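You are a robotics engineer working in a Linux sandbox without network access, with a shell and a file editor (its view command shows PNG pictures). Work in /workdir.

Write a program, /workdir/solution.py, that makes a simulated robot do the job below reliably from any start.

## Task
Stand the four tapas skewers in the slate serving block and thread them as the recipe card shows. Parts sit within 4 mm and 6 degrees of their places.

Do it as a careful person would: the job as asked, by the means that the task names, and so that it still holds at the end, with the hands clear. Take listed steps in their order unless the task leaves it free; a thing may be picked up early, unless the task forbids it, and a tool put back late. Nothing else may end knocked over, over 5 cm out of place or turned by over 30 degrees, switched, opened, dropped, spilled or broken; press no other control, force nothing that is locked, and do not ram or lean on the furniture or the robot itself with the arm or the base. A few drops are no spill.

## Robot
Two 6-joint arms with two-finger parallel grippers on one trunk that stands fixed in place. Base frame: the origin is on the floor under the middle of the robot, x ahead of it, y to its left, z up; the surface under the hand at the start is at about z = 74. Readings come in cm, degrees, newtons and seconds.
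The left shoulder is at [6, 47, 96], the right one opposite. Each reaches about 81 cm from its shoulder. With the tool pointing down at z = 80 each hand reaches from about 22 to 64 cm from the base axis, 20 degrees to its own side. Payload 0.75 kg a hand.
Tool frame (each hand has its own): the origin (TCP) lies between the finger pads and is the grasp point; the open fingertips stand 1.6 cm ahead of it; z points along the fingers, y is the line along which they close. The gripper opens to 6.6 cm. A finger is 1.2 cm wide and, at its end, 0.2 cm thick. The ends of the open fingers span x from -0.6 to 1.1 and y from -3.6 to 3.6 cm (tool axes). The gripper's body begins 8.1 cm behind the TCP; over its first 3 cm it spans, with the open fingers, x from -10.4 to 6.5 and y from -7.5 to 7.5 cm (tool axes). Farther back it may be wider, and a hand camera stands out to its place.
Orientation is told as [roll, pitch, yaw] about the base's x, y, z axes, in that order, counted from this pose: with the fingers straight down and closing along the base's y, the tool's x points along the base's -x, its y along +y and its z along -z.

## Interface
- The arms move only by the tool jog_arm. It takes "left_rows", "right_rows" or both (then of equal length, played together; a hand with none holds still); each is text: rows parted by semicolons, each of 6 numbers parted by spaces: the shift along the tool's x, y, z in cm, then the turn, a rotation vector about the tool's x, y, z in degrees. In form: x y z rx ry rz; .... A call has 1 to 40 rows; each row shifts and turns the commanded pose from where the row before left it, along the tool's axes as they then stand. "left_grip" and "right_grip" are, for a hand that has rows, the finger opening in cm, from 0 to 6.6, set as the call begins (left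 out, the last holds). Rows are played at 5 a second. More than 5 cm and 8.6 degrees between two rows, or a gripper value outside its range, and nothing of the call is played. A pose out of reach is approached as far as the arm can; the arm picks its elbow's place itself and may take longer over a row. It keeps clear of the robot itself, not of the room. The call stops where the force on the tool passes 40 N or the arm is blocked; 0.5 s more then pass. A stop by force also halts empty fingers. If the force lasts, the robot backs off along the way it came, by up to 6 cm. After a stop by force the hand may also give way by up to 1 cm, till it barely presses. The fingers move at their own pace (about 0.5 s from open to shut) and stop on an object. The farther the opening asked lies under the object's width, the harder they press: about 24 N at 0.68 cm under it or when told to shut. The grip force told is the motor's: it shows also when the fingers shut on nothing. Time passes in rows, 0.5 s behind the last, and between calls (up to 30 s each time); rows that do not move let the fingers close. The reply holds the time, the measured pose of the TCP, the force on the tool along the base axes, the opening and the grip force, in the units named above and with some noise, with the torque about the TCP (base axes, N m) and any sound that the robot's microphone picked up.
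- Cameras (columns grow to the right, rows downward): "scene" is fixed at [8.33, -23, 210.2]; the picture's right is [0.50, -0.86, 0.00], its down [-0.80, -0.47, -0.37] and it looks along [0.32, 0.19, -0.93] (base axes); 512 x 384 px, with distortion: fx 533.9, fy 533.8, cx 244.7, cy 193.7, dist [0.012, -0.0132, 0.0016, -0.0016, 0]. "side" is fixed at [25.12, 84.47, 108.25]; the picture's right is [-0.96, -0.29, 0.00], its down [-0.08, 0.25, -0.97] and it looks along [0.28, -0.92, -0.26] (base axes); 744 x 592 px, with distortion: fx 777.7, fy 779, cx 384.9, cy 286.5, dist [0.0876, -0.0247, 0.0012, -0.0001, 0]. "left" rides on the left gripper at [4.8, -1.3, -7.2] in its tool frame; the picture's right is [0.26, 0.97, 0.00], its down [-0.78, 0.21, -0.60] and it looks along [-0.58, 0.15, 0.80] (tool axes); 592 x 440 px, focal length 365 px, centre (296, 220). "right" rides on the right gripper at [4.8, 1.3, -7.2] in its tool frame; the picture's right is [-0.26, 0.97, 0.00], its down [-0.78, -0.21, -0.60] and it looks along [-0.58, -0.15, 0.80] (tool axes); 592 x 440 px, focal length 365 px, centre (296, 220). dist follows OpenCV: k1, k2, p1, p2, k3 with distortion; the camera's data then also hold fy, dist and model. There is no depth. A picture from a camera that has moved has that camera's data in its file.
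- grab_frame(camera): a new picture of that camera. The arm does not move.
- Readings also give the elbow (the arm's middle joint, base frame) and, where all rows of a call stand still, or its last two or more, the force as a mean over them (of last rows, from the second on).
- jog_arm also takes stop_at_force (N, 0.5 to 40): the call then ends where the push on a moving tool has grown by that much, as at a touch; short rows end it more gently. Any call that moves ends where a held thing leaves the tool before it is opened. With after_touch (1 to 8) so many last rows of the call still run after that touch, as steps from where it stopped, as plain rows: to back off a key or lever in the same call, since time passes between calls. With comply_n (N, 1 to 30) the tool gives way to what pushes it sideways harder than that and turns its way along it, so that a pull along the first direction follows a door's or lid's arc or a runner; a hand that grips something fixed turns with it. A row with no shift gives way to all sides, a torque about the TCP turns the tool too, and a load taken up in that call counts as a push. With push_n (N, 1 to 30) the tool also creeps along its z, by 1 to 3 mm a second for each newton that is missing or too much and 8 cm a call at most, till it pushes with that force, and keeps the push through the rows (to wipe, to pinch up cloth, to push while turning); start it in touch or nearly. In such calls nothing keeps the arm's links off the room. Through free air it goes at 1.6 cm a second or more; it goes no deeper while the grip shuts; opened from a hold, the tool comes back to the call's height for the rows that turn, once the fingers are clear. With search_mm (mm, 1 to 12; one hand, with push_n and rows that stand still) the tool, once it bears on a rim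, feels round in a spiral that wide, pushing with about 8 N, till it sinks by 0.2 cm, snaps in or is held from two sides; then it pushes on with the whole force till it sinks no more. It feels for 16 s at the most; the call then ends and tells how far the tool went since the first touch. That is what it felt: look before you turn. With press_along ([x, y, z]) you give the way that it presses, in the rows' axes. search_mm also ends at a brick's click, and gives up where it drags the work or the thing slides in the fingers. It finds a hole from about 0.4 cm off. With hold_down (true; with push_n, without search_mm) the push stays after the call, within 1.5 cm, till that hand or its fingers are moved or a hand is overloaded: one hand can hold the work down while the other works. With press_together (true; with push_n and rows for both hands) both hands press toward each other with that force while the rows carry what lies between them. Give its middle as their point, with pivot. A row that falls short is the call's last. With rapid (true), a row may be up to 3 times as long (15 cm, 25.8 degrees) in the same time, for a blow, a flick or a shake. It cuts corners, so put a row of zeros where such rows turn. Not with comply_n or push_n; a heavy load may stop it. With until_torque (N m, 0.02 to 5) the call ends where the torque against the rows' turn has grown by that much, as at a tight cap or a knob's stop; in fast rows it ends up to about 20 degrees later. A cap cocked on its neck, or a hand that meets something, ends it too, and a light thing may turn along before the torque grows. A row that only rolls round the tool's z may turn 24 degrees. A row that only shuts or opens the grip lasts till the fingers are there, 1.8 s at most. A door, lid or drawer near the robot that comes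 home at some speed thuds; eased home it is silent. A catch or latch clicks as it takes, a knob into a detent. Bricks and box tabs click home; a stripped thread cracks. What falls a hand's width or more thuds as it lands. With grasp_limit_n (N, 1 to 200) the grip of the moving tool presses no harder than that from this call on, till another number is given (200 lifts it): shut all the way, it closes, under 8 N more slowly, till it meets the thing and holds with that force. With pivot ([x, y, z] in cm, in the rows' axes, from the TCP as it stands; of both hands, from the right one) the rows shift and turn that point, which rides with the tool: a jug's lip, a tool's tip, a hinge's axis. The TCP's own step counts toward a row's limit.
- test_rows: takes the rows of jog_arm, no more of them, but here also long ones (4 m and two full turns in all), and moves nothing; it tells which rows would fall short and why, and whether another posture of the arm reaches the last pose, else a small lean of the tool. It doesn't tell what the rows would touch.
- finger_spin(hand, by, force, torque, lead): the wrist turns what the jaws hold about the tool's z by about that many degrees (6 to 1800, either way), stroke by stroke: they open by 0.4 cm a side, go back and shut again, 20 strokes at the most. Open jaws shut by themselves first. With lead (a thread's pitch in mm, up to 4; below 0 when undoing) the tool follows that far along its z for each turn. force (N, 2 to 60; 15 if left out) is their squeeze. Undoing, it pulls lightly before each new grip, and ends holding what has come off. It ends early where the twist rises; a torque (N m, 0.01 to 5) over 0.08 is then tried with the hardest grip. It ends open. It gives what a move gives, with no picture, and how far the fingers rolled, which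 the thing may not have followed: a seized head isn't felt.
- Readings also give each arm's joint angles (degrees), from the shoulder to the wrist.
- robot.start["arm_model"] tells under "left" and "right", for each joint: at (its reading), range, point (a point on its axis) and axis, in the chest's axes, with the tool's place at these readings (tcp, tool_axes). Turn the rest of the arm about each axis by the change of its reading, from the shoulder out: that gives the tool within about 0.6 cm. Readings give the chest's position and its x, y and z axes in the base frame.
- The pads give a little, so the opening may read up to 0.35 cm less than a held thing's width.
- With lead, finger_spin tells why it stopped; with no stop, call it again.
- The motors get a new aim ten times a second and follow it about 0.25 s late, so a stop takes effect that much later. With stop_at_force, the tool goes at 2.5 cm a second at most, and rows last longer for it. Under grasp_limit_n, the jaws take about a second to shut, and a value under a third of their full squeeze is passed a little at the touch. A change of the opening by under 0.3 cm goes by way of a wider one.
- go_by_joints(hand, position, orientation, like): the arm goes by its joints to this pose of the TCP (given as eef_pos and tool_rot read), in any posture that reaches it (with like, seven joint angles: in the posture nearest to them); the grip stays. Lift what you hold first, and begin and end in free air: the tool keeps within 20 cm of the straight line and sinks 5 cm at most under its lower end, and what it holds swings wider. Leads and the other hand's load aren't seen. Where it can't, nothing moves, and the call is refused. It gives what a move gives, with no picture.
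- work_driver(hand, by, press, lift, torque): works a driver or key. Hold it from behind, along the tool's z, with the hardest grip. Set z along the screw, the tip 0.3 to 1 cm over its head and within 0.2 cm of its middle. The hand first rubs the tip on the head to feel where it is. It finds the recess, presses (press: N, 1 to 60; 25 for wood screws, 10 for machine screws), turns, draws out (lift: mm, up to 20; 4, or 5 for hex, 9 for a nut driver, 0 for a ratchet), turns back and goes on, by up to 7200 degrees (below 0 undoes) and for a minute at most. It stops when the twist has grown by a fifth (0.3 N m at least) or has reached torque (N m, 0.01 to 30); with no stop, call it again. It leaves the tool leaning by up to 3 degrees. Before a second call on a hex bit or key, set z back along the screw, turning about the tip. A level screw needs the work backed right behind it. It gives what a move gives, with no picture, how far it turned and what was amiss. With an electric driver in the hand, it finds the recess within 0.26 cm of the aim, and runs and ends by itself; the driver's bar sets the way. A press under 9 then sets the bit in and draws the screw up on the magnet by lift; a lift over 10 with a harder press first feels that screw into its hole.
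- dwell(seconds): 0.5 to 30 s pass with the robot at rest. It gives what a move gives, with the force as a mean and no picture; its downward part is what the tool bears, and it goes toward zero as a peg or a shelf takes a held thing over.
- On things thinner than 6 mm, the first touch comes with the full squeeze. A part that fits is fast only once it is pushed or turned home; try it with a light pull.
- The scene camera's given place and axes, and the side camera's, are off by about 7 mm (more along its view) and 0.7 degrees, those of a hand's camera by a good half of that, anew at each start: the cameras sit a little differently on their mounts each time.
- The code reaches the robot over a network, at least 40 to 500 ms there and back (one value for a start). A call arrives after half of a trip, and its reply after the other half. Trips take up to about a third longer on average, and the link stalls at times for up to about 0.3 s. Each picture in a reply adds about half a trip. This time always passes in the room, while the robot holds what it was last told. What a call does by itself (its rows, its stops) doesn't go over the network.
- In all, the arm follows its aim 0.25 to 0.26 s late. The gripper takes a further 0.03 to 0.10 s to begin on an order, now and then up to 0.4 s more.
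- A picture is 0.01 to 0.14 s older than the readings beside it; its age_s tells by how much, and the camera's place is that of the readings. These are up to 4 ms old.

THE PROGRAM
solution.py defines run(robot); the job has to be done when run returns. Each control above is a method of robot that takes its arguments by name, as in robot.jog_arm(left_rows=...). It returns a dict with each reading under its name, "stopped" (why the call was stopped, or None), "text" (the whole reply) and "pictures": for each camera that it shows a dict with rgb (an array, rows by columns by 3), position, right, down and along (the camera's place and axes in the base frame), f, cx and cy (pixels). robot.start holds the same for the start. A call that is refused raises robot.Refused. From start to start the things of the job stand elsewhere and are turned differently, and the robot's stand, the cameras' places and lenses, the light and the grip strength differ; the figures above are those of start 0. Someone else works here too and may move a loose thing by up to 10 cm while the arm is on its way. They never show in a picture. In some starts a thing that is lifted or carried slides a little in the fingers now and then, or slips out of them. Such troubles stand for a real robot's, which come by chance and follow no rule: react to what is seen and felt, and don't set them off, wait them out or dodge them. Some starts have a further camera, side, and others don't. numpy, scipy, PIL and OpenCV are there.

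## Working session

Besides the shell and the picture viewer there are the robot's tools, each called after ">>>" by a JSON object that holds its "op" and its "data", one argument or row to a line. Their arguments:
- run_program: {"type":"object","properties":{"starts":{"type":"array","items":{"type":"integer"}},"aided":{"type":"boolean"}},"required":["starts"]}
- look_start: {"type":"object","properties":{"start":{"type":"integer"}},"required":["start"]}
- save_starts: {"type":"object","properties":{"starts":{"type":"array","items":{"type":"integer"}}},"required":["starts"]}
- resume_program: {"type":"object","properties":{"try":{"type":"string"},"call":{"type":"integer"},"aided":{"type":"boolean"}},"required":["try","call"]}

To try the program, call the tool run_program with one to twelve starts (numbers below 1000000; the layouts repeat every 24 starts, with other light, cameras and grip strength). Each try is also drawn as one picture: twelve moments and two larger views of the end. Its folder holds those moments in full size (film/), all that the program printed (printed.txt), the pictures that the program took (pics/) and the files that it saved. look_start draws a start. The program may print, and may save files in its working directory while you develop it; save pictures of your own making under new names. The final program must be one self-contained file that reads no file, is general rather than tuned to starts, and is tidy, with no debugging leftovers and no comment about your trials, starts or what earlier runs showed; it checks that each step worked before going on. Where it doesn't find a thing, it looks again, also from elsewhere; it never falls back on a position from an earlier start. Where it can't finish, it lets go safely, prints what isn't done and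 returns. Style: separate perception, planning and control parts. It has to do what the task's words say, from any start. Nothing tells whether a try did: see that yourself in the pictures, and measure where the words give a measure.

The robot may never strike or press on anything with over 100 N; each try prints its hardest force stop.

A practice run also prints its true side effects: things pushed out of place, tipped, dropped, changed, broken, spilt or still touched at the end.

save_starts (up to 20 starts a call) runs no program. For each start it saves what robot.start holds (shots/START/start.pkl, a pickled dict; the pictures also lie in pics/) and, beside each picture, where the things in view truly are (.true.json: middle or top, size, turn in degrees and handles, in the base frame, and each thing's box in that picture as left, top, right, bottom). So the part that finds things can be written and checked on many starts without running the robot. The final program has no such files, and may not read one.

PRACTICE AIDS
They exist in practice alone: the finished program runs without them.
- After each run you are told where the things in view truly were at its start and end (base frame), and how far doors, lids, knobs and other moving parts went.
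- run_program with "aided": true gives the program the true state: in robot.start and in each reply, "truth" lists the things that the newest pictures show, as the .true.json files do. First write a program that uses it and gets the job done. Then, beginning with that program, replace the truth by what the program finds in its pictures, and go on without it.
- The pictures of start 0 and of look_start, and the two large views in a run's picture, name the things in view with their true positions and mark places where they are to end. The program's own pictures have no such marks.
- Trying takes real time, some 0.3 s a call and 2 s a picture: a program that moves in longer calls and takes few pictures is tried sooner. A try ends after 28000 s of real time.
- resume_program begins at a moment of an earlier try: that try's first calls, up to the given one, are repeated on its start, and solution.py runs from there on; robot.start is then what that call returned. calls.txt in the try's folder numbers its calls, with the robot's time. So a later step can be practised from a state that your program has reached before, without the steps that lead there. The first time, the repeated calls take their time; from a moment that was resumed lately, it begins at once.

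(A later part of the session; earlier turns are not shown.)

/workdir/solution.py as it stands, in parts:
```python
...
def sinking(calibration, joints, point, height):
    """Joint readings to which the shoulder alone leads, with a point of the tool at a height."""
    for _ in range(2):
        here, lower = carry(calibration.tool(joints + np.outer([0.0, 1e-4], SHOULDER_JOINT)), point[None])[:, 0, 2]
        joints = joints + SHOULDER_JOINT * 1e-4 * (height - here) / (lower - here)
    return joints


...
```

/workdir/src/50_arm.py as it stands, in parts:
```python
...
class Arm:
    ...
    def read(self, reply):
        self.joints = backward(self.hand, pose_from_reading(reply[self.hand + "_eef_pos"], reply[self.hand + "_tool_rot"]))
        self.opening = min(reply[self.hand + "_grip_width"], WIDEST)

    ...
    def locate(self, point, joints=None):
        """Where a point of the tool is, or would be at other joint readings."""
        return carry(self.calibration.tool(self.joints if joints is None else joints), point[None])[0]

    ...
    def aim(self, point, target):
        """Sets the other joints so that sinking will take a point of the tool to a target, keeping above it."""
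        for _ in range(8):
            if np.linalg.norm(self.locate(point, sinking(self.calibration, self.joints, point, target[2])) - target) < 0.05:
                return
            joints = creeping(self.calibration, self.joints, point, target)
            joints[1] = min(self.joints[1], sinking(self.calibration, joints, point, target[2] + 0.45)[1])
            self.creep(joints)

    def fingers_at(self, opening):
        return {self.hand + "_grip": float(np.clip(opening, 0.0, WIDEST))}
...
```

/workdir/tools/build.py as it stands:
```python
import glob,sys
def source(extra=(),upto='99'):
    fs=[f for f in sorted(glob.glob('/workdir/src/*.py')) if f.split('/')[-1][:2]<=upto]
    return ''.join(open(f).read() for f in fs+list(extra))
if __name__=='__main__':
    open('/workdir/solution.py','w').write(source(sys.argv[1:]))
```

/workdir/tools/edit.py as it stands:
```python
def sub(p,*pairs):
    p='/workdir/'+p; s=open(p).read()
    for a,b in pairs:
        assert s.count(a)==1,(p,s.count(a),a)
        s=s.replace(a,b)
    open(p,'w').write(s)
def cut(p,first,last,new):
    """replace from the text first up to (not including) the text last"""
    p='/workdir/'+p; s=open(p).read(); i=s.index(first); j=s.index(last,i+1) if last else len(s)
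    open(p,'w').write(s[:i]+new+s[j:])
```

```bash
cd /workdir; grep -h " enter " runs/027*/notes.txt runs/022*/notes.txt runs/021*/notes.txt > /tmp/enters.txt; wc -l /tmp/enters.txt; grep -h " enter " runs/027_start50304/notes.txt | cut -c1-260; python3 - <<'E'
import re, numpy as np
rows=[]
for l in open('/tmp/enters.txt'):
    ok='True' in l
    cr=[tuple(map(float,m)) for m in re.findall(r'(-?\d+),(-?\d+)/(-?\d+\.\d+)',l)]
    miss=[np.hypot(a,b)/100 for a,b,c in cr]; h=[c for a,b,c in cr]
    rows.append((ok,miss,h,l))
print(len(rows), sum(r[0] for r in rows))
for ok,miss,h,l in rows:
    if max(h[1:])>1.6 or max(miss[1:])>0.6 or miss[-2]>0.15 or not ok: print(l[:230].rstrip())
E
```

```text
619 /tmp/enters.txt
101  enter False 2,4/1.09 -14,-18/0.84 -4,-27/0.90 -14,10/0.82 -1,-2/1.05 19,1/-0.05 [-3.8, -3.0, 5.8] p20 r45
115  enter True -12,14/1.23 3,22/1.56 4,11/1.58 -9,-14/1.40 -6,-5/1.46 3,-1/-0.75 [1.6, 1.4, 3.0] p9 r-42
161  enter True 12,6/1.02 -6,8/0.98 -12,-5/0.93 -12,-11/1.07 -1,4/1.25 -1,-4/1.26 -5,4/0.98 0,-5/-0.70 [0.2, 0.9, 2.0] p28 r12
192  enter True -3,20/0.76 -16,11/0.74 -9,13/0.96 -7,-1/0.97 11,-7/-0.61 [-3.7, -2.6, 2.6] p32 r5
228  enter True 20,-30/0.63 12,-6/0.65 -23,10/0.68 4,7/1.25 4,8/1.26 -5,9/1.13 3,6/1.55 4,5/1.57 1,-2/1.59 13,-7/-0.54 [-3.9, 5.7, 0.9] p74 r49
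257  enter False -1,13/0.53 0,-4/0.59 4,3/-0.18 [-1.0, -0.1, 1.2] p32 r8
271  enter False 2,5/0.30 8,-19/0.93 4,17/1.08 4,-12/1.11 -1,2/0.85 1,4/-0.19 [-6.0, -6.5, -0.1] p35 r-10
284  enter True 33,-32/1.48 -9,28/1.05 3,23/1.19 -4,1/1.42 -2,-2/-0.40 [-2.8, -3.6, 1.6] p35 r-12
322  enter False 16,18/0.85 5,5/0.75 -10,-7/1.27 11,7/1.92 15,7/2.58 5,7/3.00 18,9/4.30 5,-6/5.54 20,-1/7.10 56,-8/-0.04 [4.4, 4.4, 6.4] p49 r-12
340  enter True 38,-9/1.19 10,-15/1.32 16,-3/2.69 14,7/3.97 15,-6/5.15 8,-11/6.45 12,1/7.26 12,1/7.27 -9,-6/6.86 11,-17/-2.85 [5.1, 5.6, -1.5] p53 r-12
372  enter True 50,4/0.37 6,-1/0.27 -5,0/0.45 -3,-7/-0.73 [-2.6, -1.5, 2.0] p45 r5
386  enter True -5,-9/0.72 1,-14/0.98 2,-13/1.01 -2,-5/0.99 -3,-4/-1.16 [-6.1, -5.0, 0.6] p37 r-7
422  enter True -3,-12/0.68 -10,3/0.77 8,6/0.56 18,1/0.85 -9,1/0.53 0,3/0.82 -8,0/-1.12 [-5.6, 4.5, -0.3] p74 r3
461  enter True 2,-5/1.11 -5,-5/1.06 2,11/1.43 1,11/1.43 -0,13/1.42 -2,-13/1.43 -2,-13/1.43 -3,5/1.44 -3,5/1.46 11,3/-1.01 [-0.5, 0.2, 1.3] p46 r-4
496  enter True 11,16/0.39 -7,3/0.98 13,12/1.11 -9,14/0.96 2,13/1.08 -4,-3/1.05 -3,-12/-0.65 [-7.3, 3.8, 0.2] p51 r-23
533  enter True 7,-26/0.99 -8,-22/0.84 -9,-2/1.32 12,-4/1.56 8,4/1.56 -9,2/1.52 23,2/2.07 -16,2/1.76 4,3/1.84 -0,3/-1.21 [-7.4, 4.6, -0.6] p62 r-4
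567  enter True 16,20/0.98 -7,12/0.64 7,1/1.04 -31,-2/0.68 17,3/0.90 -2,0/0.89 3,-1/-0.49 [1.7, -0.2, 0.1] p68 r-8
676  enter True -37,-19/-0.61 -2,-10/1.94 -14,10/1.80 -8,10/1.90 1,-6/2.18 -0,-7/2.12 -10,-5/2.06 2,-1/2.56 12,-5/-1.83 [-0.2, 1.7, 1.1] p34 r1
712  enter True 3,-54/0.45 -14,2/0.70 15,11/1.45 -9,-11/0.88 20,14/1.06 2,-9/0.91 0,11/0.91 -3,10/0.88 -5,8/0.86 -15,0/-1.25 [-5.8, -5.8, 0.2] p41 r-23
745  enter False 15,-13/0.35 -26,20/0.16 -3,23/0.81 4,3/0.62 -2,1/0.61 -8,4/0.05 [0.2, -0.3, 1.3] p43 r-19
761  enter True -15,-1/0.79 -12,-12/0.86 10,-8/1.05 -9,-2/0.79 -10,-1/0.90 8,2/1.10 -6,0/0.98 -10,9/-1.11 [-6.8, 4.3, -0.1] p40 r-19
791  enter True -27,13/1.03 -0,12/1.07 -1,-0/1.11 10,-11/-1.09 [-3.3, 1.5, 0.5] p64 r-3
619 572
543  enter True 30,-19/1.14 15,-11/1.10 3,6/1.26 1,9/1.40 11,-13/1.85 13,-15/2.01 7,-11/2.07 -1,6/2.33 8,1/2.57 17,-6/-0.62 [-2.9, 6.5, -0.7] p60 r50
641  enter False 27,9/1.07 4,-17/1.30 10,-7/1.91 14,-7/2.67 16,18/3.27 21,16/3.89 18,-1/4.69 22,-1/5.76 24,3/6.76 68,-1/-0.03 [-5.1, 5.1, 5.1] p91 r0
659  enter False 45,9/0.82 2,8/0.86 2,-9/1.27 8,13/1.82 4,13/2.13 4,-2/2.43 10,-3/2.94 5,4/3.39 11,7/3.91 45,3/0.02 [-1.3, 0.6, 5.7] p82 r3
677  enter True 42,-12/1.07 3,-11/1.27 4,-5/1.44 7,5/1.85 6,6/2.39 7,6/2.97 10,-5/3.82 10,15/4.33 15,11/5.14 46,7/-0.60 [-4.6, 2.9, -1.5] p85 r4
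317  enter True 4,-31/1.65 -4,-2/2.14 13,-0/-0.98 [-3.0, -2.5, 0.4] p62 r16
532  enter True 29,6/1.07 -31,5/0.76 11,2/1.10 5,2/1.12 4,1/1.14 -20,-3/1.16 12,-9/1.40 10,-9/1.38 -14,-8/1.33 -14,-9/-0.93 [-3.5, 7.1, -0.5] p59 r4
120  enter False 7,-5/0.74 -10,20/0.66 -2,6/0.71 -1,-9/0.71 -4,-8/0.66 -4,-7/0.66 -4,10/0.67 -5,-2/0.68 1,-4/-0.28 [-0.9, -0.7, 3.2] p34 r12
101  enter False 2,4/1.09 -14,-18/0.84 -4,-27/0.90 -14,10/0.82 -1,-2/1.05 19,1/-0.05 [-3.8, -3.0, 5.8] p20 r45
257  enter False -1,13/0.53 0,-4/0.59 4,3/-0.18 [-1.0, -0.1, 1.2] p32 r8
271  enter False 2,5/0.30 8,-19/0.93 4,17/1.08 4,-12/1.11 -1,2/0.85 1,4/-0.19 [-6.0, -6.5, -0.1] p35 r-10
322  enter False 16,18/0.85 5,5/0.75 -10,-7/1.27 11,7/1.92 15,7/2.58 5,7/3.00 18,9/4.30 5,-6/5.54 20,-1/7.10 56,-8/-0.04 [4.4, 4.4, 6.4] p49 r-12
340  enter True 38,-9/1.19 10,-15/1.32 16,-3/2.69 14,7/3.97 15,-6/5.15 8,-11/6.45 12,1/7.26 12,1/7.27 -9,-6/6.86 11,-17/-2.85 [5.1, 5.6, -1.5] p53 r-12
533  enter True 7,-26/0.99 -8,-22/0.84 -9,-2/1.32 12,-4/1.56 8,4/1.56 -9,2/1.52 23,2/2.07 -16,2/1.76 4,3/1.84 -0,3/-1.21 [-7.4, 4.6, -0.6] p62 r-4
676  enter True -37,-19/-0.61 -2,-10/1.94 -14,10/1.80 -8,10/1.90 1,-6/2.18 -0,-7/2.12 -10,-5/2.06 2,-1/2.56 12,-5/-1.83 [-0.2, 1.7, 1.1] p34 r1
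745  enter False 15,-13/0.35 -26,20/0.16 -3,23/0.81 4,3/0.62 -2,1/0.61 -8,4/0.05 [0.2, -0.3, 1.3] p43 r-19
286  enter True 14,-2/0.53 -8,2/0.81 36,-39/1.07 3,16/1.65 4,7/1.69 5,7/1.77 4,6/1.78 -11,-2/2.47 -2,-0/3.43 17,-3/-0.79 [-3.6, -4.4, -1.1] p70 r-12
541  enter True 13,-33/0.95 -9,4/0.91 -9,8/0.93 -8,7/0.95 -10,-3/0.95 2,-5/1.07 15,-1/1.13 -1,6/0.95 -10,-13/0.91 -13,-13/-1.00 [-2.5, -3.0, 1.5] p47 r-26
140  enter True 8,-16/0.59 -31,-12/0.49 -4,-15/0.63 6,-3/0.66 -14,2/0.41 14,7/1.19 -22,1/0.82 -2,12/1.03 -22,15/1.00 -6,0/-0.77 [-0.6, -1.2, 2.5] p55 r10
241  enter False -7,3/0.45 1,0/0.55 6,2/-0.22 [1.1, -0.8, 2.2] p63 r1
259  enter True -16,-6/1.03 5,-5/1.21 -14,-7/1.14 22,-6/1.31 -9,-5/1.07 -2,-5/1.10 2,-3/1.14 -20,12/1.05 -19,6/1.15 -12,3/-1.13 [-4.0, 3.2, -0.5] p64 r1
399  enter True 10,-19/0.19 -11,-20/0.47 4,-12/0.88 5,18/0.96 -1,17/0.97 -3,13/1.01 -4,-20/1.14 6,-19/1.36 3,22/1.38 26,33/-0.76 [-2.6, 2.3, 0.4] p65 r-3
489  enter True -18,-8/1.25 1,-10/1.50 -11,-2/1.71 -10,-1/1.74 -8,-1/1.75 14,0/1.60 12,-0/1.58 -4,-2/1.55 -21,-4/-1.14 [-3.3, -4.0, -0.3] p78 r-2
135  enter False 28,-6/0.86 -4,-8/0.68 -16,-5/0.64 -8,6/0.67 -8,7/0.68 -9,7/0.69 -8,9/0.73 -7,9/0.76 3,5/1.02 15,3/-0.15 [-5.2, -4.7, 7.6] p40 r0
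602  enter False 16,-4/1.49 5,0/1.14 4,-0/1.15 -4,3/1.10 6,2/-0.16 [-0.9, 0.9, 0.9] p40 r5
281  enter True -5,13/0.66 7,9/0.82 -16,5/0.71 17,13/1.68 -21,-14/1.12 13,-8/1.34 -16,-13/1.22 13,-0/1.40 4,-1/1.28 2,2/-1.26 [-0.5, 0.6, 1.6] p56 r-14
404  enter False -14,12/0.79 4,21/0.76 6,9/0.79 1,-5/0.83 4,10/0.83 -14,6/0.65 10,-7/1.06 3,-6/0.82 -7,-0/0.59 -9,2/-0.28 [-1.6, -2.4, 1.2] p43 r-6
244  enter True 2,16/1.22 -1,7/1.74 -2,-7/1.76 -9,-2/2.08 -3,-3/2.12 -3,-2/-1.26 [-4.4, 6.2, -0.9] p61 r13
446  enter True -8,22/0.47 7,-12/1.11 -12,-15/1.16 -12,-11/1.19 -5,14/1.31 4,-5/1.51 -6,-5/1.20 22,-7/2.01 -23,6/1.73 -20,3/-1.23 [-2.5, 2.4, 0.3] p68 r24
302  enter True 0,2/0.81 -17,11/0.86 -12,5/0.96 0,-5/0.89 -1,-4/0.88 -15,10/0.96 -15,10/0.97 -14,-1/0.93 9,-20/0.89 16,-6/-0.76 [0.0, 1.2, 1.5] p62 r54
233  enter True -17,-13/1.43 14,3/1.72 -28,-4/1.44 8,6/1.80 -5,0/1.72 -4,0/-1.10 [-1.3, -1.7, 0.8] p41 r-13
271  enter True -13,-20/0.39 41,7/1.16 -16,-0/1.62 10,-1/1.94 -2,12/2.11 15,14/2.84 -6,-5/3.10 18,-5/3.52 6,7/3.55 12,8/-0.62 [-4.0, -5.6, -1.1] p86 r-4
381  enter True 11,-4/1.58 0,-4/1.49 -15,-5/1.44 23,-0/1.95 -24,-0/1.69 13,-4/2.01 -7,-12/1.83 -0,-3/1.97 -5,-2/-1.10 [-2.9, -4.2, 0.7] p43 r-5
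554  enter False 25,-9/1.36 -6,-9/1.31 12,12/1.70 -7,12/1.77 11,13/2.22 -1,-11/2.54 7,-12/3.00 -7,-9/3.14 19,11/3.71 39,9/-0.09 [-0.7, -2.8, 5.3] p75 r-2
572  enter True 20,24/1.46 -11,14/1.38 18,-11/1.94 -5,23/2.21 23,0/2.73 6,8/3.23 3,-16/3.92 3,-8/4.58 -0,-3/5.24 20,-2/-0.73 [-3.9, -6.2, -2.1] p77 r1
159  enter True 6,19/0.73 -24,-9/0.68 -5,-16/0.93 -2,-16/0.97 -12,-7/0.96 -10,4/1.02 3,1/1.24 3,1/1.26 -16,10/1.22 6,-3/-0.63 [-1.4, -0.3, 2.1] p51 r5
455  enter True -19,-8/1.56 -1,-4/1.61 -23,-13/-0.45 [-1.6, -3.4, 1.0] p44 r-23
260  enter True 3,12/1.17 -0,13/1.82 -2,12/1.30 -3,-3/1.32 -9,-2/-0.61 [-1.0, -1.9, 0.6] p69 r18
169  enter False -1,-6/0.71 -6,11/0.68 -5,16/0.68 1,10/0.70 -20,-15/0.59 -14,2/0.65 4,0/0.73 -12,22/0.65 -8,-26/0.68 -2,-28/-0.02 [-2.8, -4.8, 8.2] p30 r-15
393  enter True 18,-8/1.20 -18,-8/1.34 -17,-7/1.34 -14,8/1.52 4,5/1.83 6,5/1.76 -4,3/1.74 1,1/-1.31 [0.0, 0.1, 0.4] p74 r1
189  enter False 0,-12/0.48 -1,-12/0.76 -3,-3/0.77 1,-7/-0.15 [-2.7, -3.9, 3.9] p48 r4
201  enter False 3,10/1.07 -15,13/0.95 -9,0/0.98 2,-3/-0.18 [-0.7, -1.7, 5.6] p48 r4
219  enter False -3,-16/1.05 3,-5/1.22 0,-3/1.22 1,-3/1.24 -2,5/1.25 -4,7/1.25 -6,11/1.10 -14,5/1.07 -11,4/1.16 -4,-5/-0.02 [-3.3, -7.2, 6.9] p49 r4
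268  enter True -3,-24/0.64 2,-4/0.58 -8,-2/0.44 5,-1/1.27 -20,2/1.58 13,3/1.94 9,1/1.70 -19,7/1.82 3,5/1.99 6,3/-1.38 [1.9, 1.8, 1.8] p73 r1
369  enter False -3,-8/1.13 -1,-5/0.80 -6,-13/-0.23 [0.9, 1.5, 0.5] p53 r-24
387  enter True 13,-0/0.41 -38,-6/1.40 29,19/2.34 -1,6/2.73 -11,4/2.92 -10,-0/2.92 -6,-10/3.23 19,-2/3.29 3,-13/3.65 7,-3/-0.83 [-2.8, -5.5, 0.0] p56 r-22
532  enter True 43,20/1.21 -4,-19/1.17 24,-8/1.92 5,-6/1.78 4,20/1.83 -4,-5/1.93 15,17/2.47 8,13/2.18 -21,-14/2.03 1,-6/-0.69 [-2.5, -4.2, 0.1] p42 r-38
105  enter False 12,15/0.64 3,10/0.56 2,-10/0.54 -7,4/0.54 -1,-5/0.78 -1,-5/0.79 4,9/0.75 2,-28/0.77 -1,-25/0.64 -10,-6/-0.02 [-0.5, 1.3, 5.0] p23 r41
118  enter False -10,23/0.42 6,6/0.80 -15,13/0.26 2,3/0.57 2,-3/-0.21 [-3.0, -1.5, 3.4] p23 r41
129  enter False -5,20/0.75 -3,-0/0.73 4,-2/-0.04 [-5.2, -5.0, 6.1] p26 r36
275  enter True -21,-26/1.36 17,-6/1.65 -19,-18/1.70 7,9/1.62 -1,-4/1.68 8,2/-0.62 [0.0, -0.7, 2.7] p59 r-55
373  enter True -20,-15/0.95 11,17/1.22 -11,12/1.02 7,-6/1.68 -3,1/1.57 4,-1/-1.81 [1.9, 1.4, 1.4] p44 r-6
478  enter True 4,25/0.19 -18,-0/0.62 7,1/1.18 10,-5/1.37 12,8/2.14 12,7/2.23 0,1/1.54 11,-8/-0.61 [0.9, 0.3, 1.1] p58 r-23
517  enter True -14,5/0.81 -6,-10/0.96 5,-3/1.13 8,-4/1.05 5,-0/0.90 -9,-3/0.90 36,4/1.59 -18,1/1.35 -8,1/1.68 2,-4/-1.36 [-7.0, 5.1, -1.7] p64 r-8
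586  enter True 4,-4/0.50 -24,-6/0.08 21,-2/0.93 -0,8/0.33 -3,6/0.53 -0,-7/0.81 -0,9/0.90 -4,-16/0.98 7,30/0.98 2,48/-1.39 [-5.5, -6.8, -0.4] p33 r-5
101  enter False -9,8/0.90 -0,9/1.10 2,10/1.11 3,1/0.99 11,-3/0.09 [-0.9, -0.7, 5.7] p23 r2
114  enter False 7,7/1.14 -7,-15/1.03 -0,-8/1.13 0,0/1.16 19,2/0.08 [-0.9, -0.4, 6.1] p24 r2
130  enter False 11,19/1.50 2,13/1.37 -9,-10/1.40 7,23/1.59 6,-21/1.59 -7,-21/1.36 2,3/1.65 19,7/0.07 [-7.3, -4.3, 7.6] p25 r3
148  enter False 10,-2/0.33 -27,-20/0.10 7,-5/0.58 -5,-2/0.45 20,7/0.73 2,6/0.35 -13,-10/0.11 -9,5/0.21 19,-4/0.62 17,-11/-0.28 [-0.8, -0.5, 0.8] p25 r-16
193  enter False 3,2/0.47 12,3/0.01 [-3.5, -2.9, 5.6] p37 r2
580  enter True 7,15/0.80 5,16/1.78 -2,4/1.42 -16,-13/-1.12 [1.2, 0.8, 1.8] p41 r-14
617  enter True -11,32/0.39 22,-17/0.54 -26,-3/0.02 9,2/1.37 -18,6/1.10 11,-12/1.69 -14,-10/1.23 -6,2/1.40 5,1/1.80 3,-0/-1.34 [-0.3, 1.2, 1.1] p53 r9
778  enter True 1,13/0.43 -20,7/0.40 21,3/1.07 -15,1/0.48 29,-2/0.84 -13,2/0.25 9,8/0.88 -29,-7/0.26 18,9/0.56 18,9/-1.19 [-4.8, -3.7, 0.2] p49 r-7
301  enter True 18,-6/0.68 -16,-21/0.46 23,10/0.56 -1,10/0.17 -10,3/0.99 16,11/1.45 -11,-2/1.24 17,12/1.71 -20,-7/1.31 -15,-13/-1.21 [-8.1, 2.8, 0.5] p62 r-32
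396  enter True -4,-8/0.56 15,10/0.61 -9,11/0.57 -14,2/0.58 6,-2/0.73 -19,-8/0.72 -6,-6/0.75 18,2/0.81 18,1/0.81 13,-3/-1.14 [-6.1, 3.2, 0.1] p68 r-8
435  enter False 4,-15/0.96 -8,-0/0.76 -6,-5/0.86 2,-8/1.04 -1,6/1.06 7,-6/1.16 -1,-7/0.96 3,10/1.02 -6,15/0.97 1,9/-0.27 [-1.1, -0.5, 1.8] p31 r24
233  enter True 3,-8/0.58 -24,-9/0.82 19,-5/1.23 2,10/1.02 1,9/1.27 3,5/1.76 5,1/1.78 6,1/1.79 -2,2/1.25 23,0/-0.53 [-0.4, -0.2, 2.4] p73 r-5
107  enter False -4,-4/0.66 24,5/1.17 -6,-0/0.81 -9,6/0.92 8,3/1.23 7,11/1.25 4,-7/1.28 0,19/1.25 6,5/1.31 13,11/0.05 [-5.0, -4.3, 6.0] p27 r-9
120  enter False -2,-16/0.71 -1,-19/0.89 4,-11/1.10 3,1/1.12 21,8/0.09 [-0.5, -0.9, 4.7] p30 r31
138  enter False 13,12/0.96 -1,10/0.79 -5,7/0.81 20,8/1.05 2,9/0.80 -18,-15/0.64 -1,6/0.93 9,-0/1.04 -4,1/1.08 4,-0/0.04 [-1.4, -1.0, 7.1] p26 r-12
156  enter True -31,-18/0.70 19,-50/1.51 -17,13/1.18 9,2/1.63 16,7/1.71 -12,-7/1.47 16,-10/1.72 6,1/1.66 5,2/1.65 11,-1/-0.41 [2.9, 1.9, 2.9] p29 r33
230  enter True -32,15/0.15 24,12/0.32 -17,11/0.04 11,-8/0.32 -9,-10/0.00 7,-12/0.26 -12,-0/0.02 5,-2/0.26 -19,-3/0.08 -0,-1/-0.33 [2.2, 2.2, 4.4] p42 r6
357  enter True -45,3/-0.12 -3,10/0.00 3,21/0.09 -15,-16/-0.16 2,-17/0.07 -6,-3/-0.05 -5,3/0.24 -3,8/0.22 -8,17/0.24 -21,24/-1.23 [-0.6, -1.0, 0.6] p37 r-4
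450  enter True 25,-4/1.24 -5,-5/1.19 18,-4/1.58 -21,-8/1.59 10,-3/1.78 -7,9/1.65 9,9/1.52 4,-2/1.28 4,-1/-0.91 [-3.2, 2.2, 1.1] p75 r-9
560  enter True -31,-27/0.02 -7,14/0.21 1,15/0.22 -16,17/0.12 -8,14/0.22 -8,1/0.18 -4,9/0.11 1,-8/0.14 -17,12/0.06 -14,16/-1.23 [-0.4, -1.0, 2.3] p42 r1
700  enter True -4,-16/0.54 6,-12/0.17 -14,1/0.00 10,27/0.30 -10,21/-0.09 13,4/0.20 -17,1/0.04 7,2/0.27 -15,-1/-0.07 -1,9/-1.26 [1.2, 0.9, 0.6] p31 r-2
121  enter False -4,9/0.63 -6,5/0.72 4,15/0.93 7,17/0.91 0,-5/0.77 -4,-39/0.73 9,-15/0.89 -1,-3/0.58 11,-14/0.07 [-0.3, 0.3, 3.4] p23 r-35
138  enter False -9,29/0.56 17,-7/1.08 -16,-5/0.22 6,6/0.56 -14,-9/0.32 -11,-7/0.09 2,-6/0.62 1,-1/0.23 18,0/0.00 [-4.6, -4.4, 3.9] p19 r19
149  enter False 14,-16/0.49 -2,-4/0.15 0,-3/-0.08 [-0.8, -1.0, 1.5] p19 r20
202  enter False -9,-9/0.82 -8,2/0.85 24,15/1.60 -31,12/1.03 8,7/1.38 9,-5/1.34 -9,-11/1.09 -3,-10/1.14 2,-7/1.12 18,-3/-0.07 [-2.1, -1.6, 8.0] p33 r-4
212  enter False -3,-1/0.56 7,-2/-0.28 [0.1, 0.3, 0.8] p31 r-3
230  enter False 9,-16/0.74 -25,-19/0.52 4,-13/0.94 -14,-3/0.66 7,-1/0.99 -8,-2/0.94 6,-1/1.06 -6,-2/0.91 29,2/1.25 53,5/0.02 [-0.5, -1.7, 9.2] p36 r-3
339  enter False -9,-0/0.59 2,-2/0.67 8,8/-0.09 [0.6, 0.6, 0.8] p51 r-9
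492  enter False -11,-2/0.55 17,7/0.73 -18,2/0.36 -1,4/0.43 7,4/-0.07 [0.4, 0.4, 1.0] p60 r-30
622  enter True 4,18/0.87 2,9/1.07 6,3/1.27 10,1/1.60 7,-1/1.62 7,-1/1.63 7,-1/1.64 -5,-2/1.66 7,-5/1.86 22,-9/-0.63 [-0.7, -0.1, 0.8] p77 r9
660  enter True -1,-50/0.41 -1,-8/0.41 8,-6/0.50 -19,15/0.28 -0,32/0.52 7,-3/0.64 6,2/0.65 -3,4/0.82 -3,-22/0.84 -2,-37/-0.69 [1.0, -0.4, 1.7] p37 r-25
106  enter False 10,12/0.57 -20,12/0.52 23,-16/0.60 -16,1/0.59 -15,1/0.62 9,-0/1.15 12,-9/1.15 -13,11/0.87 17,-6/1.08 27,-13/0.02 [-3.6, -3.5, 8.7] p59 r35
184  enter True -17,19/1.05 -0,17/1.17 -11,1/1.16 8,5/1.28 9,2/1.28 -9,-17/1.25 20,13/1.33 9,7/1.24 -15,-8/1.12 2,8/-0.52 [0.1, 1.1, 1.8] p34 r-24
134  enter True 5,-15/0.54 -22,6/0.42 9,-3/0.64 10,2/0.67 4,10/0.59 5,-1/0.57 -23,7/0.55 11,-9/0.86 15,4/0.88 16,-0/-0.87 [-0.2, 0.3, 2.3] p36 r5
403  enter False -2,-22/0.26 -2,-5/0.41 2,-12/-0.26 [0.5, 0.6, 2.1] p53 r7
106  enter False 27,12/0.86 5,-11/0.69 -7,-7/0.61 -8,-4/0.62 -8,2/0.64 9,-3/0.85 3,9/0.78 -8,-8/0.72 10,11/0.90 14,1/-0.04 [-4.8, -5.7, 8.3] p29 r-34
161  enter False -0,10/0.81 -3,10/0.76 -4,11/0.76 -6,-1/0.79 -7,2/0.79 -2,-12/0.83 -1,-13/0.86 10,-4/0.95 12,4/1.00 13,-1/-0.08 [-4.4, -5.8, 10.0] p32 r-35
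173  enter False 1,-13/0.73 -6,-11/0.66 3,-3/0.74 12,-2/0.05 [-3.5, -5.5, 6.9] p29 r-39
186  enter False -7,-15/0.83 -4,-12/0.84 -1,-7/0.87 0,1/0.90 12,8/0.04 [-2.4, -4.0, 7.5] p41 r-40
133  enter False 4,-7/0.70 -3,-7/0.67 1,6/0.91 3,7/0.92 -1,9/0.92 1,7/0.92 4,6/0.93 1,-6/0.93 1,-5/0.94 16,3/-0.11 [-1.6, -2.9, 7.5] p53 r9
277  enter True 12,-14/1.42 -8,-2/1.40 4,1/1.65 -9,-5/-1.19 [-1.5, -1.9, 0.2] p70 r2
308  enter False -1,1/1.05 24,12/0.20 [-2.2, -1.8, 8.2] p82 r47
166  enter False -7,11/0.65 5,5/0.64 7,1/0.65 -17,-8/0.68 -3,-9/0.77 2,-6/0.79 8,2/0.71 -6,0/0.74 11,-4/0.72 16,-2/-0.05 [0.3, -1.3, 7.0] p79 r24
```

```bash
cd /workdir; cat > tools/_e.py <<'E'
from edit import *
sub('src/50_arm.py',
('''        """Sets the other joints so that sinking will take a point of the tool to a target, keeping above it."""
        for _ in range(8):
            if np.linalg.norm(self.locate(point, sinking(self.calibration, self.joints, point, target[2])) - target) < 0.05:
                return
''','''        """Sets the other joints so that sinking will take a point of the tool to a target, keeping above it.

        The higher the point has drifted, the less is gained by going on, since a long way down spoils the aim.
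        """
        for _ in range(8):
            miss = np.linalg.norm(self.locate(point, sinking(self.calibration, self.joints, point, target[2])) - target)
            if miss < 0.05 + 0.15 * max(self.locate(point)[2] - target[2] - 1.4, 0.0):
                return
'''))
E
python3 tools/_e.py; python3 tools/build.py dev/record.py dev/trace.py; python3 -c "
import ast;ast.parse(open('solution.py').read())"; grep -n "def aim" -A14 solution.py; grep -n "def hooks" solution.py
```

```text
2082:    def aim(self, point, target):
2083-        """Sets the other joints so that sinking will take a point of the tool to a target, keeping above it.
2084-
2085-        The higher the point has drifted, the less is gained by going on, since a long way down spoils the aim.
2086-        """
2087-        for _ in range(8):
2088-            miss = np.linalg.norm(self.locate(point, sinking(self.calibration, self.joints, point, target[2])) - target)
2089-            if miss < 0.05 + 0.15 * max(self.locate(point)[2] - target[2] - 1.4, 0.0):
2090-                return
2091-            joints = creeping(self.calibration, self.joints, point, target)
2092-            joints[1] = min(self.joints[1], sinking(self.calibration, joints, point, target[2] + 0.45)[1])
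2093-            self.creep(joints)
2094-
2095-    def fingers_at(self, opening):
2096-        return {self.hand + "_grip": float(np.clip(opening, 0.0, WIDEST))}
```

>>> {"op": "run_program", "data": {
  "starts": [50607,50809,60015,60001,60002,60000,60039,60025,60026,60024,60063,60049]
}}

```text
start 50607: the simulator could not run this start; take another

start 50809: the simulator could not run this start; take another

start 60015: the simulator could not run this start; take another

start 60001: the simulator could not run this start; take another

start 60002: the simulator could not run this start; take another

start 60000: the simulator could not run this start; take another

start 60039: the simulator could not run this start; take another

start 60025: the simulator could not run this start; take another

start 60026: the simulator could not run this start; take another

start 60024: the simulator could not run this start; take another

start 60063: the simulator could not run this start; take another

start 60049: the simulator could not run this start; take another
```

```bash
cd /workdir; df -h . /tmp; free -m; ls -dt runs/* | head -5; du -sh runs; ps aux --sort=-%mem | head -8; python3 -m py_compile solution.py && echo compiles
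```

```text
Filesystem      Size  Used Avail Use% Mounted on
/dev/vda        252G  9.2G   72G  12% /
/dev/vda        252G  9.2G   72G  12% /
               total        used        free      shared  buff/cache   available
Mem:            3987         402        3390          13         468        3584
Swap:              0           0           0
runs/028_start60002
runs/028_start60015
runs/028_start60024
runs/028_start60001
runs/028_start60049
7.4G	runs
USER       PID %CPU %MEM    VSZ   RSS TTY      STAT START   TIME COMMAND
root         1  0.4  0.3  71052 15988 ?        S<Ll Dec21   3:24 /process_api --firecracker-init --addr 0.0.0.0:2024 --max-ws-buffer-size 32768 --block-local-connections --log-vsock-port 5002 --control-vsock-port 5001 --listen-vsock-port 2024 --tcp-readiness-only --auth-required
agent      445  0.0  0.1   6156  5116 ?        Ss   Dec21   0:00 bash /dev/fd/3
agent    11075  0.0  0.1   7112  4188 ?        R    04:55   0:00 ps aux --sort=-%mem
agent    11066  0.0  0.0   6156  3364 ?        S    04:55   0:00 bash /dev/fd/3
agent    11076  0.0  0.0   7696  3272 ?        S    04:55   0:00 head -8
agent    11067  0.0  0.0   5896  2876 ?        S    04:55   0:00 bash /dev/fd/3
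compiles
```

```bash
cd /workdir; ls -la runs/028* | head -40; for f in runs/028_start60002/*.txt; do echo $f; tail -5 $f; done; diff runs/027_start50607/solution.py solution.py | head -120
```

```text
runs/028_start50607:
total 156
drwxr-xr-x   4 agent agent   4096 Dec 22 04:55 .
drwxr-xr-x 136 agent agent   4096 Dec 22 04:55 ..
drwxr-xr-x   2 agent agent   4096 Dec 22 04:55 .link
drwxr-xr-x   2 agent agent   4096 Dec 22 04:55 pics
-rw-r--r--   1 agent agent      0 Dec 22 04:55 printed.txt
-rw-r--r--   1 agent agent 140613 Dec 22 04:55 solution.py

runs/028_start50809:
total 156
drwxr-xr-x   4 agent agent   4096 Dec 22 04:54 .
drwxr-xr-x 136 agent agent   4096 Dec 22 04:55 ..
drwxr-xr-x   2 agent agent   4096 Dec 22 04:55 .link
drwxr-xr-x   2 agent agent   4096 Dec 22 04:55 pics
-rw-r--r--   1 agent agent      0 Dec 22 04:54 printed.txt
-rw-r--r--   1 agent agent 140613 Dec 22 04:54 solution.py

runs/028_start60000:
total 156
drwxr-xr-x   4 agent agent   4096 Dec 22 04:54 .
drwxr-xr-x 136 agent agent   4096 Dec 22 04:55 ..
drwxr-xr-x   2 agent agent   4096 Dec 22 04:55 .link
drwxr-xr-x   2 agent agent   4096 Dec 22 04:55 pics
-rw-r--r--   1 agent agent      0 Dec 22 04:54 printed.txt
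-rw-r--r--   1 agent agent 140613 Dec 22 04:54 solution.py

runs/028_start60001:
total 160
drwxr-xr-x   4 agent agent   4096 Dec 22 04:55 .
drwxr-xr-x 136 agent agent   4096 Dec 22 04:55 ..
drwxr-xr-x   2 agent agent   4096 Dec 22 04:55 .link
-rw-r--r--   1 agent agent     96 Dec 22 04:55 notes.txt
drwxr-xr-x   2 agent agent   4096 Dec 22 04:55 pics
-rw-r--r--   1 agent agent      0 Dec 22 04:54 printed.txt
-rw-r--r--   1 agent agent 140613 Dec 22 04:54 solution.py

runs/028_start60002:
total 252
drwxr-xr-x   4 agent agent   4096 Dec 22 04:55 .
runs/028_start60002/notes.txt
40 calibrated {'left': np.float64(0.9345828037700408), 'right': np.float64(0.9272737402762108)}
runs/028_start60002/printed.txt
908c908
< CERTAIN, SURE, LIKELY, SLAB_EDGES = 0.85, 0.78, 0.55, 0.55
---
> CERTAIN, SURE, PLAIN, LIKELY, SLAB_EDGES = 0.85, 0.78, 0.68, 0.55, 0.55
1329c1329
<     def confirm(self, thing, views, check):
---
>     def confirm(self, thing, views, check, least=LIKELY):
1337c1337
<         if found.merit > LIKELY:
---
>         if found.merit > least:
1339c1339
<         return bool(found.merit > LIKELY)
---
>         return bool(found.merit > least)
1350c1350
<         """Takes from each stack what is no longer on top of it, or adds what has fallen into place."""
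---
>         """Takes from each stack what is no longer on top of it, or adds what has plainly fallen into place."""
1356c1356
<                 if not self.missing()[expected.name] or not self.confirm(expected, views, fit_seated):
---
>                 if not self.missing()[expected.name] or not self.confirm(expected, views, fit_seated, PLAIN):
1382a1383
>     brink = excess(span - 59.2, 0.45) + excess(shoulder - 68.3, 0.75)
1384c1385
<     return np.where(within, cost, np.inf)
---
>     return np.where(within, cost + brink, np.inf)
1884a1886,1912
> def access_costs(calibrations, table, holes):
>     """What it costs at the least to set a skewer into each of some holes, if it could be held at any slant."""
>     leans, costs = np.radians(np.arange(-60.0, 61.0, 5.0)), []
>     skewer = Thing("skewer", np.eye(4))
>     grips = inverse(hold_tools(skewer, 0.0 * leans, leans, 0.0 * leans, PICK_STYLES[0].depth))
>     for berth in (hole_berth(table, hole) for hole in holes):
>         way = cheapest(way for hand in HANDS if within_reach(hand, berth.pose)
>                        for way in placings(calibrations[hand], skewer.name, grips, berth))
>         costs.append(way.cost if way else HOPELESS)
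>     return np.array(costs)
> 
> 
> def harmless_holes(calibrations, table):
>     """The open holes that can be filled now without a skewer barring the way to another."""
>     holes, bare, harms = table.open_holes(), table.foreseen(0), []
>     if table.stacks[holes[0]]:
>         return holes
>     bare.loose = []
>     before = access_costs(calibrations, bare, holes)
>     for number, hole in enumerate(holes):
>         bare.stacks[hole].append(bare.next_on(hole))
>         after = access_costs(calibrations, bare, np.delete(holes, number))
>         harms.append(np.max(after - np.delete(before, number), initial=0.0))
>         bare.stacks[hole].pop()
>     return [hole for hole, harm in zip(holes, harms) if harm < min(harms) + 3.0]
> 
> 
1913c1941
<     holes = sorted(wanted, key=remoteness, reverse=True)
---
>     holes = sorted(harmless_holes(calibrations, table), key=remoteness, reverse=True)
2055c2083,2086
<         """Sets the other joints so that sinking will take a point of the tool to a target, keeping above it."""
---
>         """Sets the other joints so that sinking will take a point of the tool to a target, keeping above it.
> 
>         The higher the point has drifted, the less is gained by going on, since a long way down spoils the aim.
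>         """
2057c2088,2089
<             if np.linalg.norm(self.locate(point, sinking(self.calibration, self.joints, point, target[2])) - target) < 0.05:
---
>             miss = np.linalg.norm(self.locate(point, sinking(self.calibration, self.joints, point, target[2])) - target)
>             if miss < 0.05 + 0.15 * max(self.locate(point)[2] - target[2] - 1.4, 0.0):
2354c2386,2389
<                 mouth, middle = self.find_tip(stack[0], self.bring_over(shaft_points(stack[0]), 2))
---
>                 views = self.bring_over(shaft_points(stack[0]), 2)
>                 if len(stack) > 1 and self.table.confirm(stack[-1], views, fit_seated) is False:
>                     raise Setback(f"the {stack[-1].name} that has to go first is not on the skewer")
>                 mouth, middle = self.find_tip(stack[0], views)
```

>>> {"op": "run_program", "data": {
  "starts": [60087,60073]
}}

```text
start 60087: the program ran to its end; ended at 1732 s after 871 calls; force stops 0; side effects: none; picture: runs/029_start60087/film.png
truly, at the start (base frame, cm): slate serving block middle [59.1, 7.8, 75.7], turned -44.0 degrees; tapas skewer middle [53.7, -11.3, 80.9], turned -84.0 degrees; chorizo slice middle [38.7, 11.7, 74.6], turned -142.0 degrees; manchego cube middle [48.9, 46.9, 75.0], turned -5.0 degrees; green olive middle [62.7, 23.6, 75.2], turned 116.0 degrees; tapas skewer middle [57.8, -10.8, 80.9], turned -84.0 degrees; gherkin chunk middle [62.0, -36.9, 74.9], turned -58.0 degrees; pearl onion middle [64.2, -30.1, 74.9], turned 36.0 degrees; cherry tomato middle [36.6, -10.0, 75.2], turned -44.0 degrees; tapas skewer middle [62.0, -10.4, 80.9], turned -84.0 degrees; chorizo slice middle [35.0, 25.0, 74.6], turned 3.0 degrees; manchego cube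 middle [56.7, 45.5, 75.0], turned -30.0 degrees; green olive middle [36.4, 33.0, 75.2], turned 82.0 degrees; tapas skewer middle [66.2, -9.9, 80.9], turned -84.0 degrees; gherkin chunk middle [37.7, -33.4, 74.9], turned -46.0 degrees; pearl onion middle [43.3, -24.9, 76.1], turned 48.0 degrees
truly, at the end (base frame, cm): slate serving block middle [59.1, 7.8, 75.7], turned -44.0 degrees; tapas skewer middle [65.6, 1.5, 81.5], turned 136.0 degrees; chorizo slice middle [52.6, 14.1, 80.0], turned -110.0 degrees; manchego cube middle [52.7, 14.0, 81.7], turned -44.0 degrees; green olive middle [61.2, 5.6, 83.9], turned 126.0 degrees; tapas skewer middle [61.2, 5.7, 81.5], turned -177.0 degrees; gherkin chunk middle [56.9, 9.9, 80.3], turned 159.0 degrees; pearl onion middle [56.8, 9.9, 82.1], turned 159.0 degrees; cherry tomato middle [56.9, 9.8, 84.3], turned 107.0 degrees; tapas skewer middle [56.9, 9.9, 81.5], turned -40.0 degrees; chorizo slice middle [61.2, 5.7, 80.0], turned -115.0 degrees; manchego cube middle [61.1, 5.7, 81.7], turned -135.0 degrees; green olive middle [52.7, 14.0, 83.9], turned 38.0 degrees; tapas skewer middle [52.7, 14.0, 81.5], turned -87.0 degrees; gherkin chunk middle [65.5, 1.6, 80.3], turned 101.0 degrees; pearl onion middle [65.6, 1.4, 82.1], turned 136.0 degrees
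Hole 1: done.
Hole 2: done.
Hole 3: done.
Hole 4: done.

start 60073: the program ran to its end; ended at 1882 s after 862 calls; force stops 0; side effects: none; picture: runs/029_start60073/film.png
truly, at the start (base frame, cm): slate serving block middle [58.9, -8.7, 75.7], turned 24.0 degrees; tapas skewer middle [45.7, -21.5, 80.9], turned -90.0 degrees; chorizo slice middle [62.1, 19.5, 75.5], turned 135.0 degrees; manchego cube middle [55.8, 18.8, 76.2], turned 154.0 degrees; green olive middle [63.7, 29.8, 75.2], turned -58.0 degrees; tapas skewer middle [49.9, -21.5, 80.9], turned -90.0 degrees; gherkin chunk middle [39.7, -44.3, 74.9], turned -160.0 degrees; pearl onion middle [37.5, -4.7, 74.9], turned -141.0 degrees; cherry tomato middle [37.8, -22.3, 75.2], turned 21.0 degrees; tapas skewer middle [54.1, -21.5, 80.9], turned -90.0 degrees; chorizo slice middle [41.2, 6.2, 74.6], turned 148.0 degrees; manchego cube middle [59.2, 13.1, 75.0], turned -157.0 degrees; green olive middle [43.9, 33.4, 75.2], turned 149.0 degrees; tapas skewer middle [58.3, -21.5, 80.9], turned -90.0 degrees; gherkin chunk middle [64.8, -41.8, 74.9], turned -18.0 degrees; pearl onion middle [50.7, -28.8, 76.1], turned -149.0 degrees
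truly, at the end (base frame, cm): slate serving block middle [58.8, -8.7, 75.7], turned 24.0 degrees; tapas skewer middle [56.1, -10.0, 81.5], turned -46.0 degrees; chorizo slice middle [56.1, -9.9, 80.0], turned 90.0 degrees; manchego cube middle [67.2, -4.9, 81.7], turned 24.0 degrees; green olive middle [67.1, -5.0, 83.9], turned 66.0 degrees; tapas skewer middle [50.6, -12.4, 81.5], turned 9.0 degrees; gherkin chunk middle [50.7, -12.5, 80.3], turned -129.0 degrees; pearl onion middle [61.6, -7.6, 82.1], turned -68.0 degrees; cherry tomato middle [50.6, -12.5, 84.3], turned 20.0 degrees; tapas skewer middle [67.1, -5.0, 81.5], turned -152.0 degrees; chorizo slice middle [67.1, -5.1, 80.0], turned 172.0 degrees; manchego cube middle [56.1, -10.1, 81.7], turned 25.0 degrees; green olive middle [56.0, -10.0, 83.9], turned -2.0 degrees; tapas skewer middle [61.6, -7.5, 81.5], turned -146.0 degrees; gherkin chunk middle [61.5, -7.6, 80.3], turned -23.0 degrees; pearl onion middle [50.7, -12.4, 82.1], turned -148.0 degrees
Setback: the chorizo is not where it was.
Setback: the chorizo is not where it was.
Hole 1: done.
Hole 2: done.
Hole 3: done.
Hole 4: done.
```

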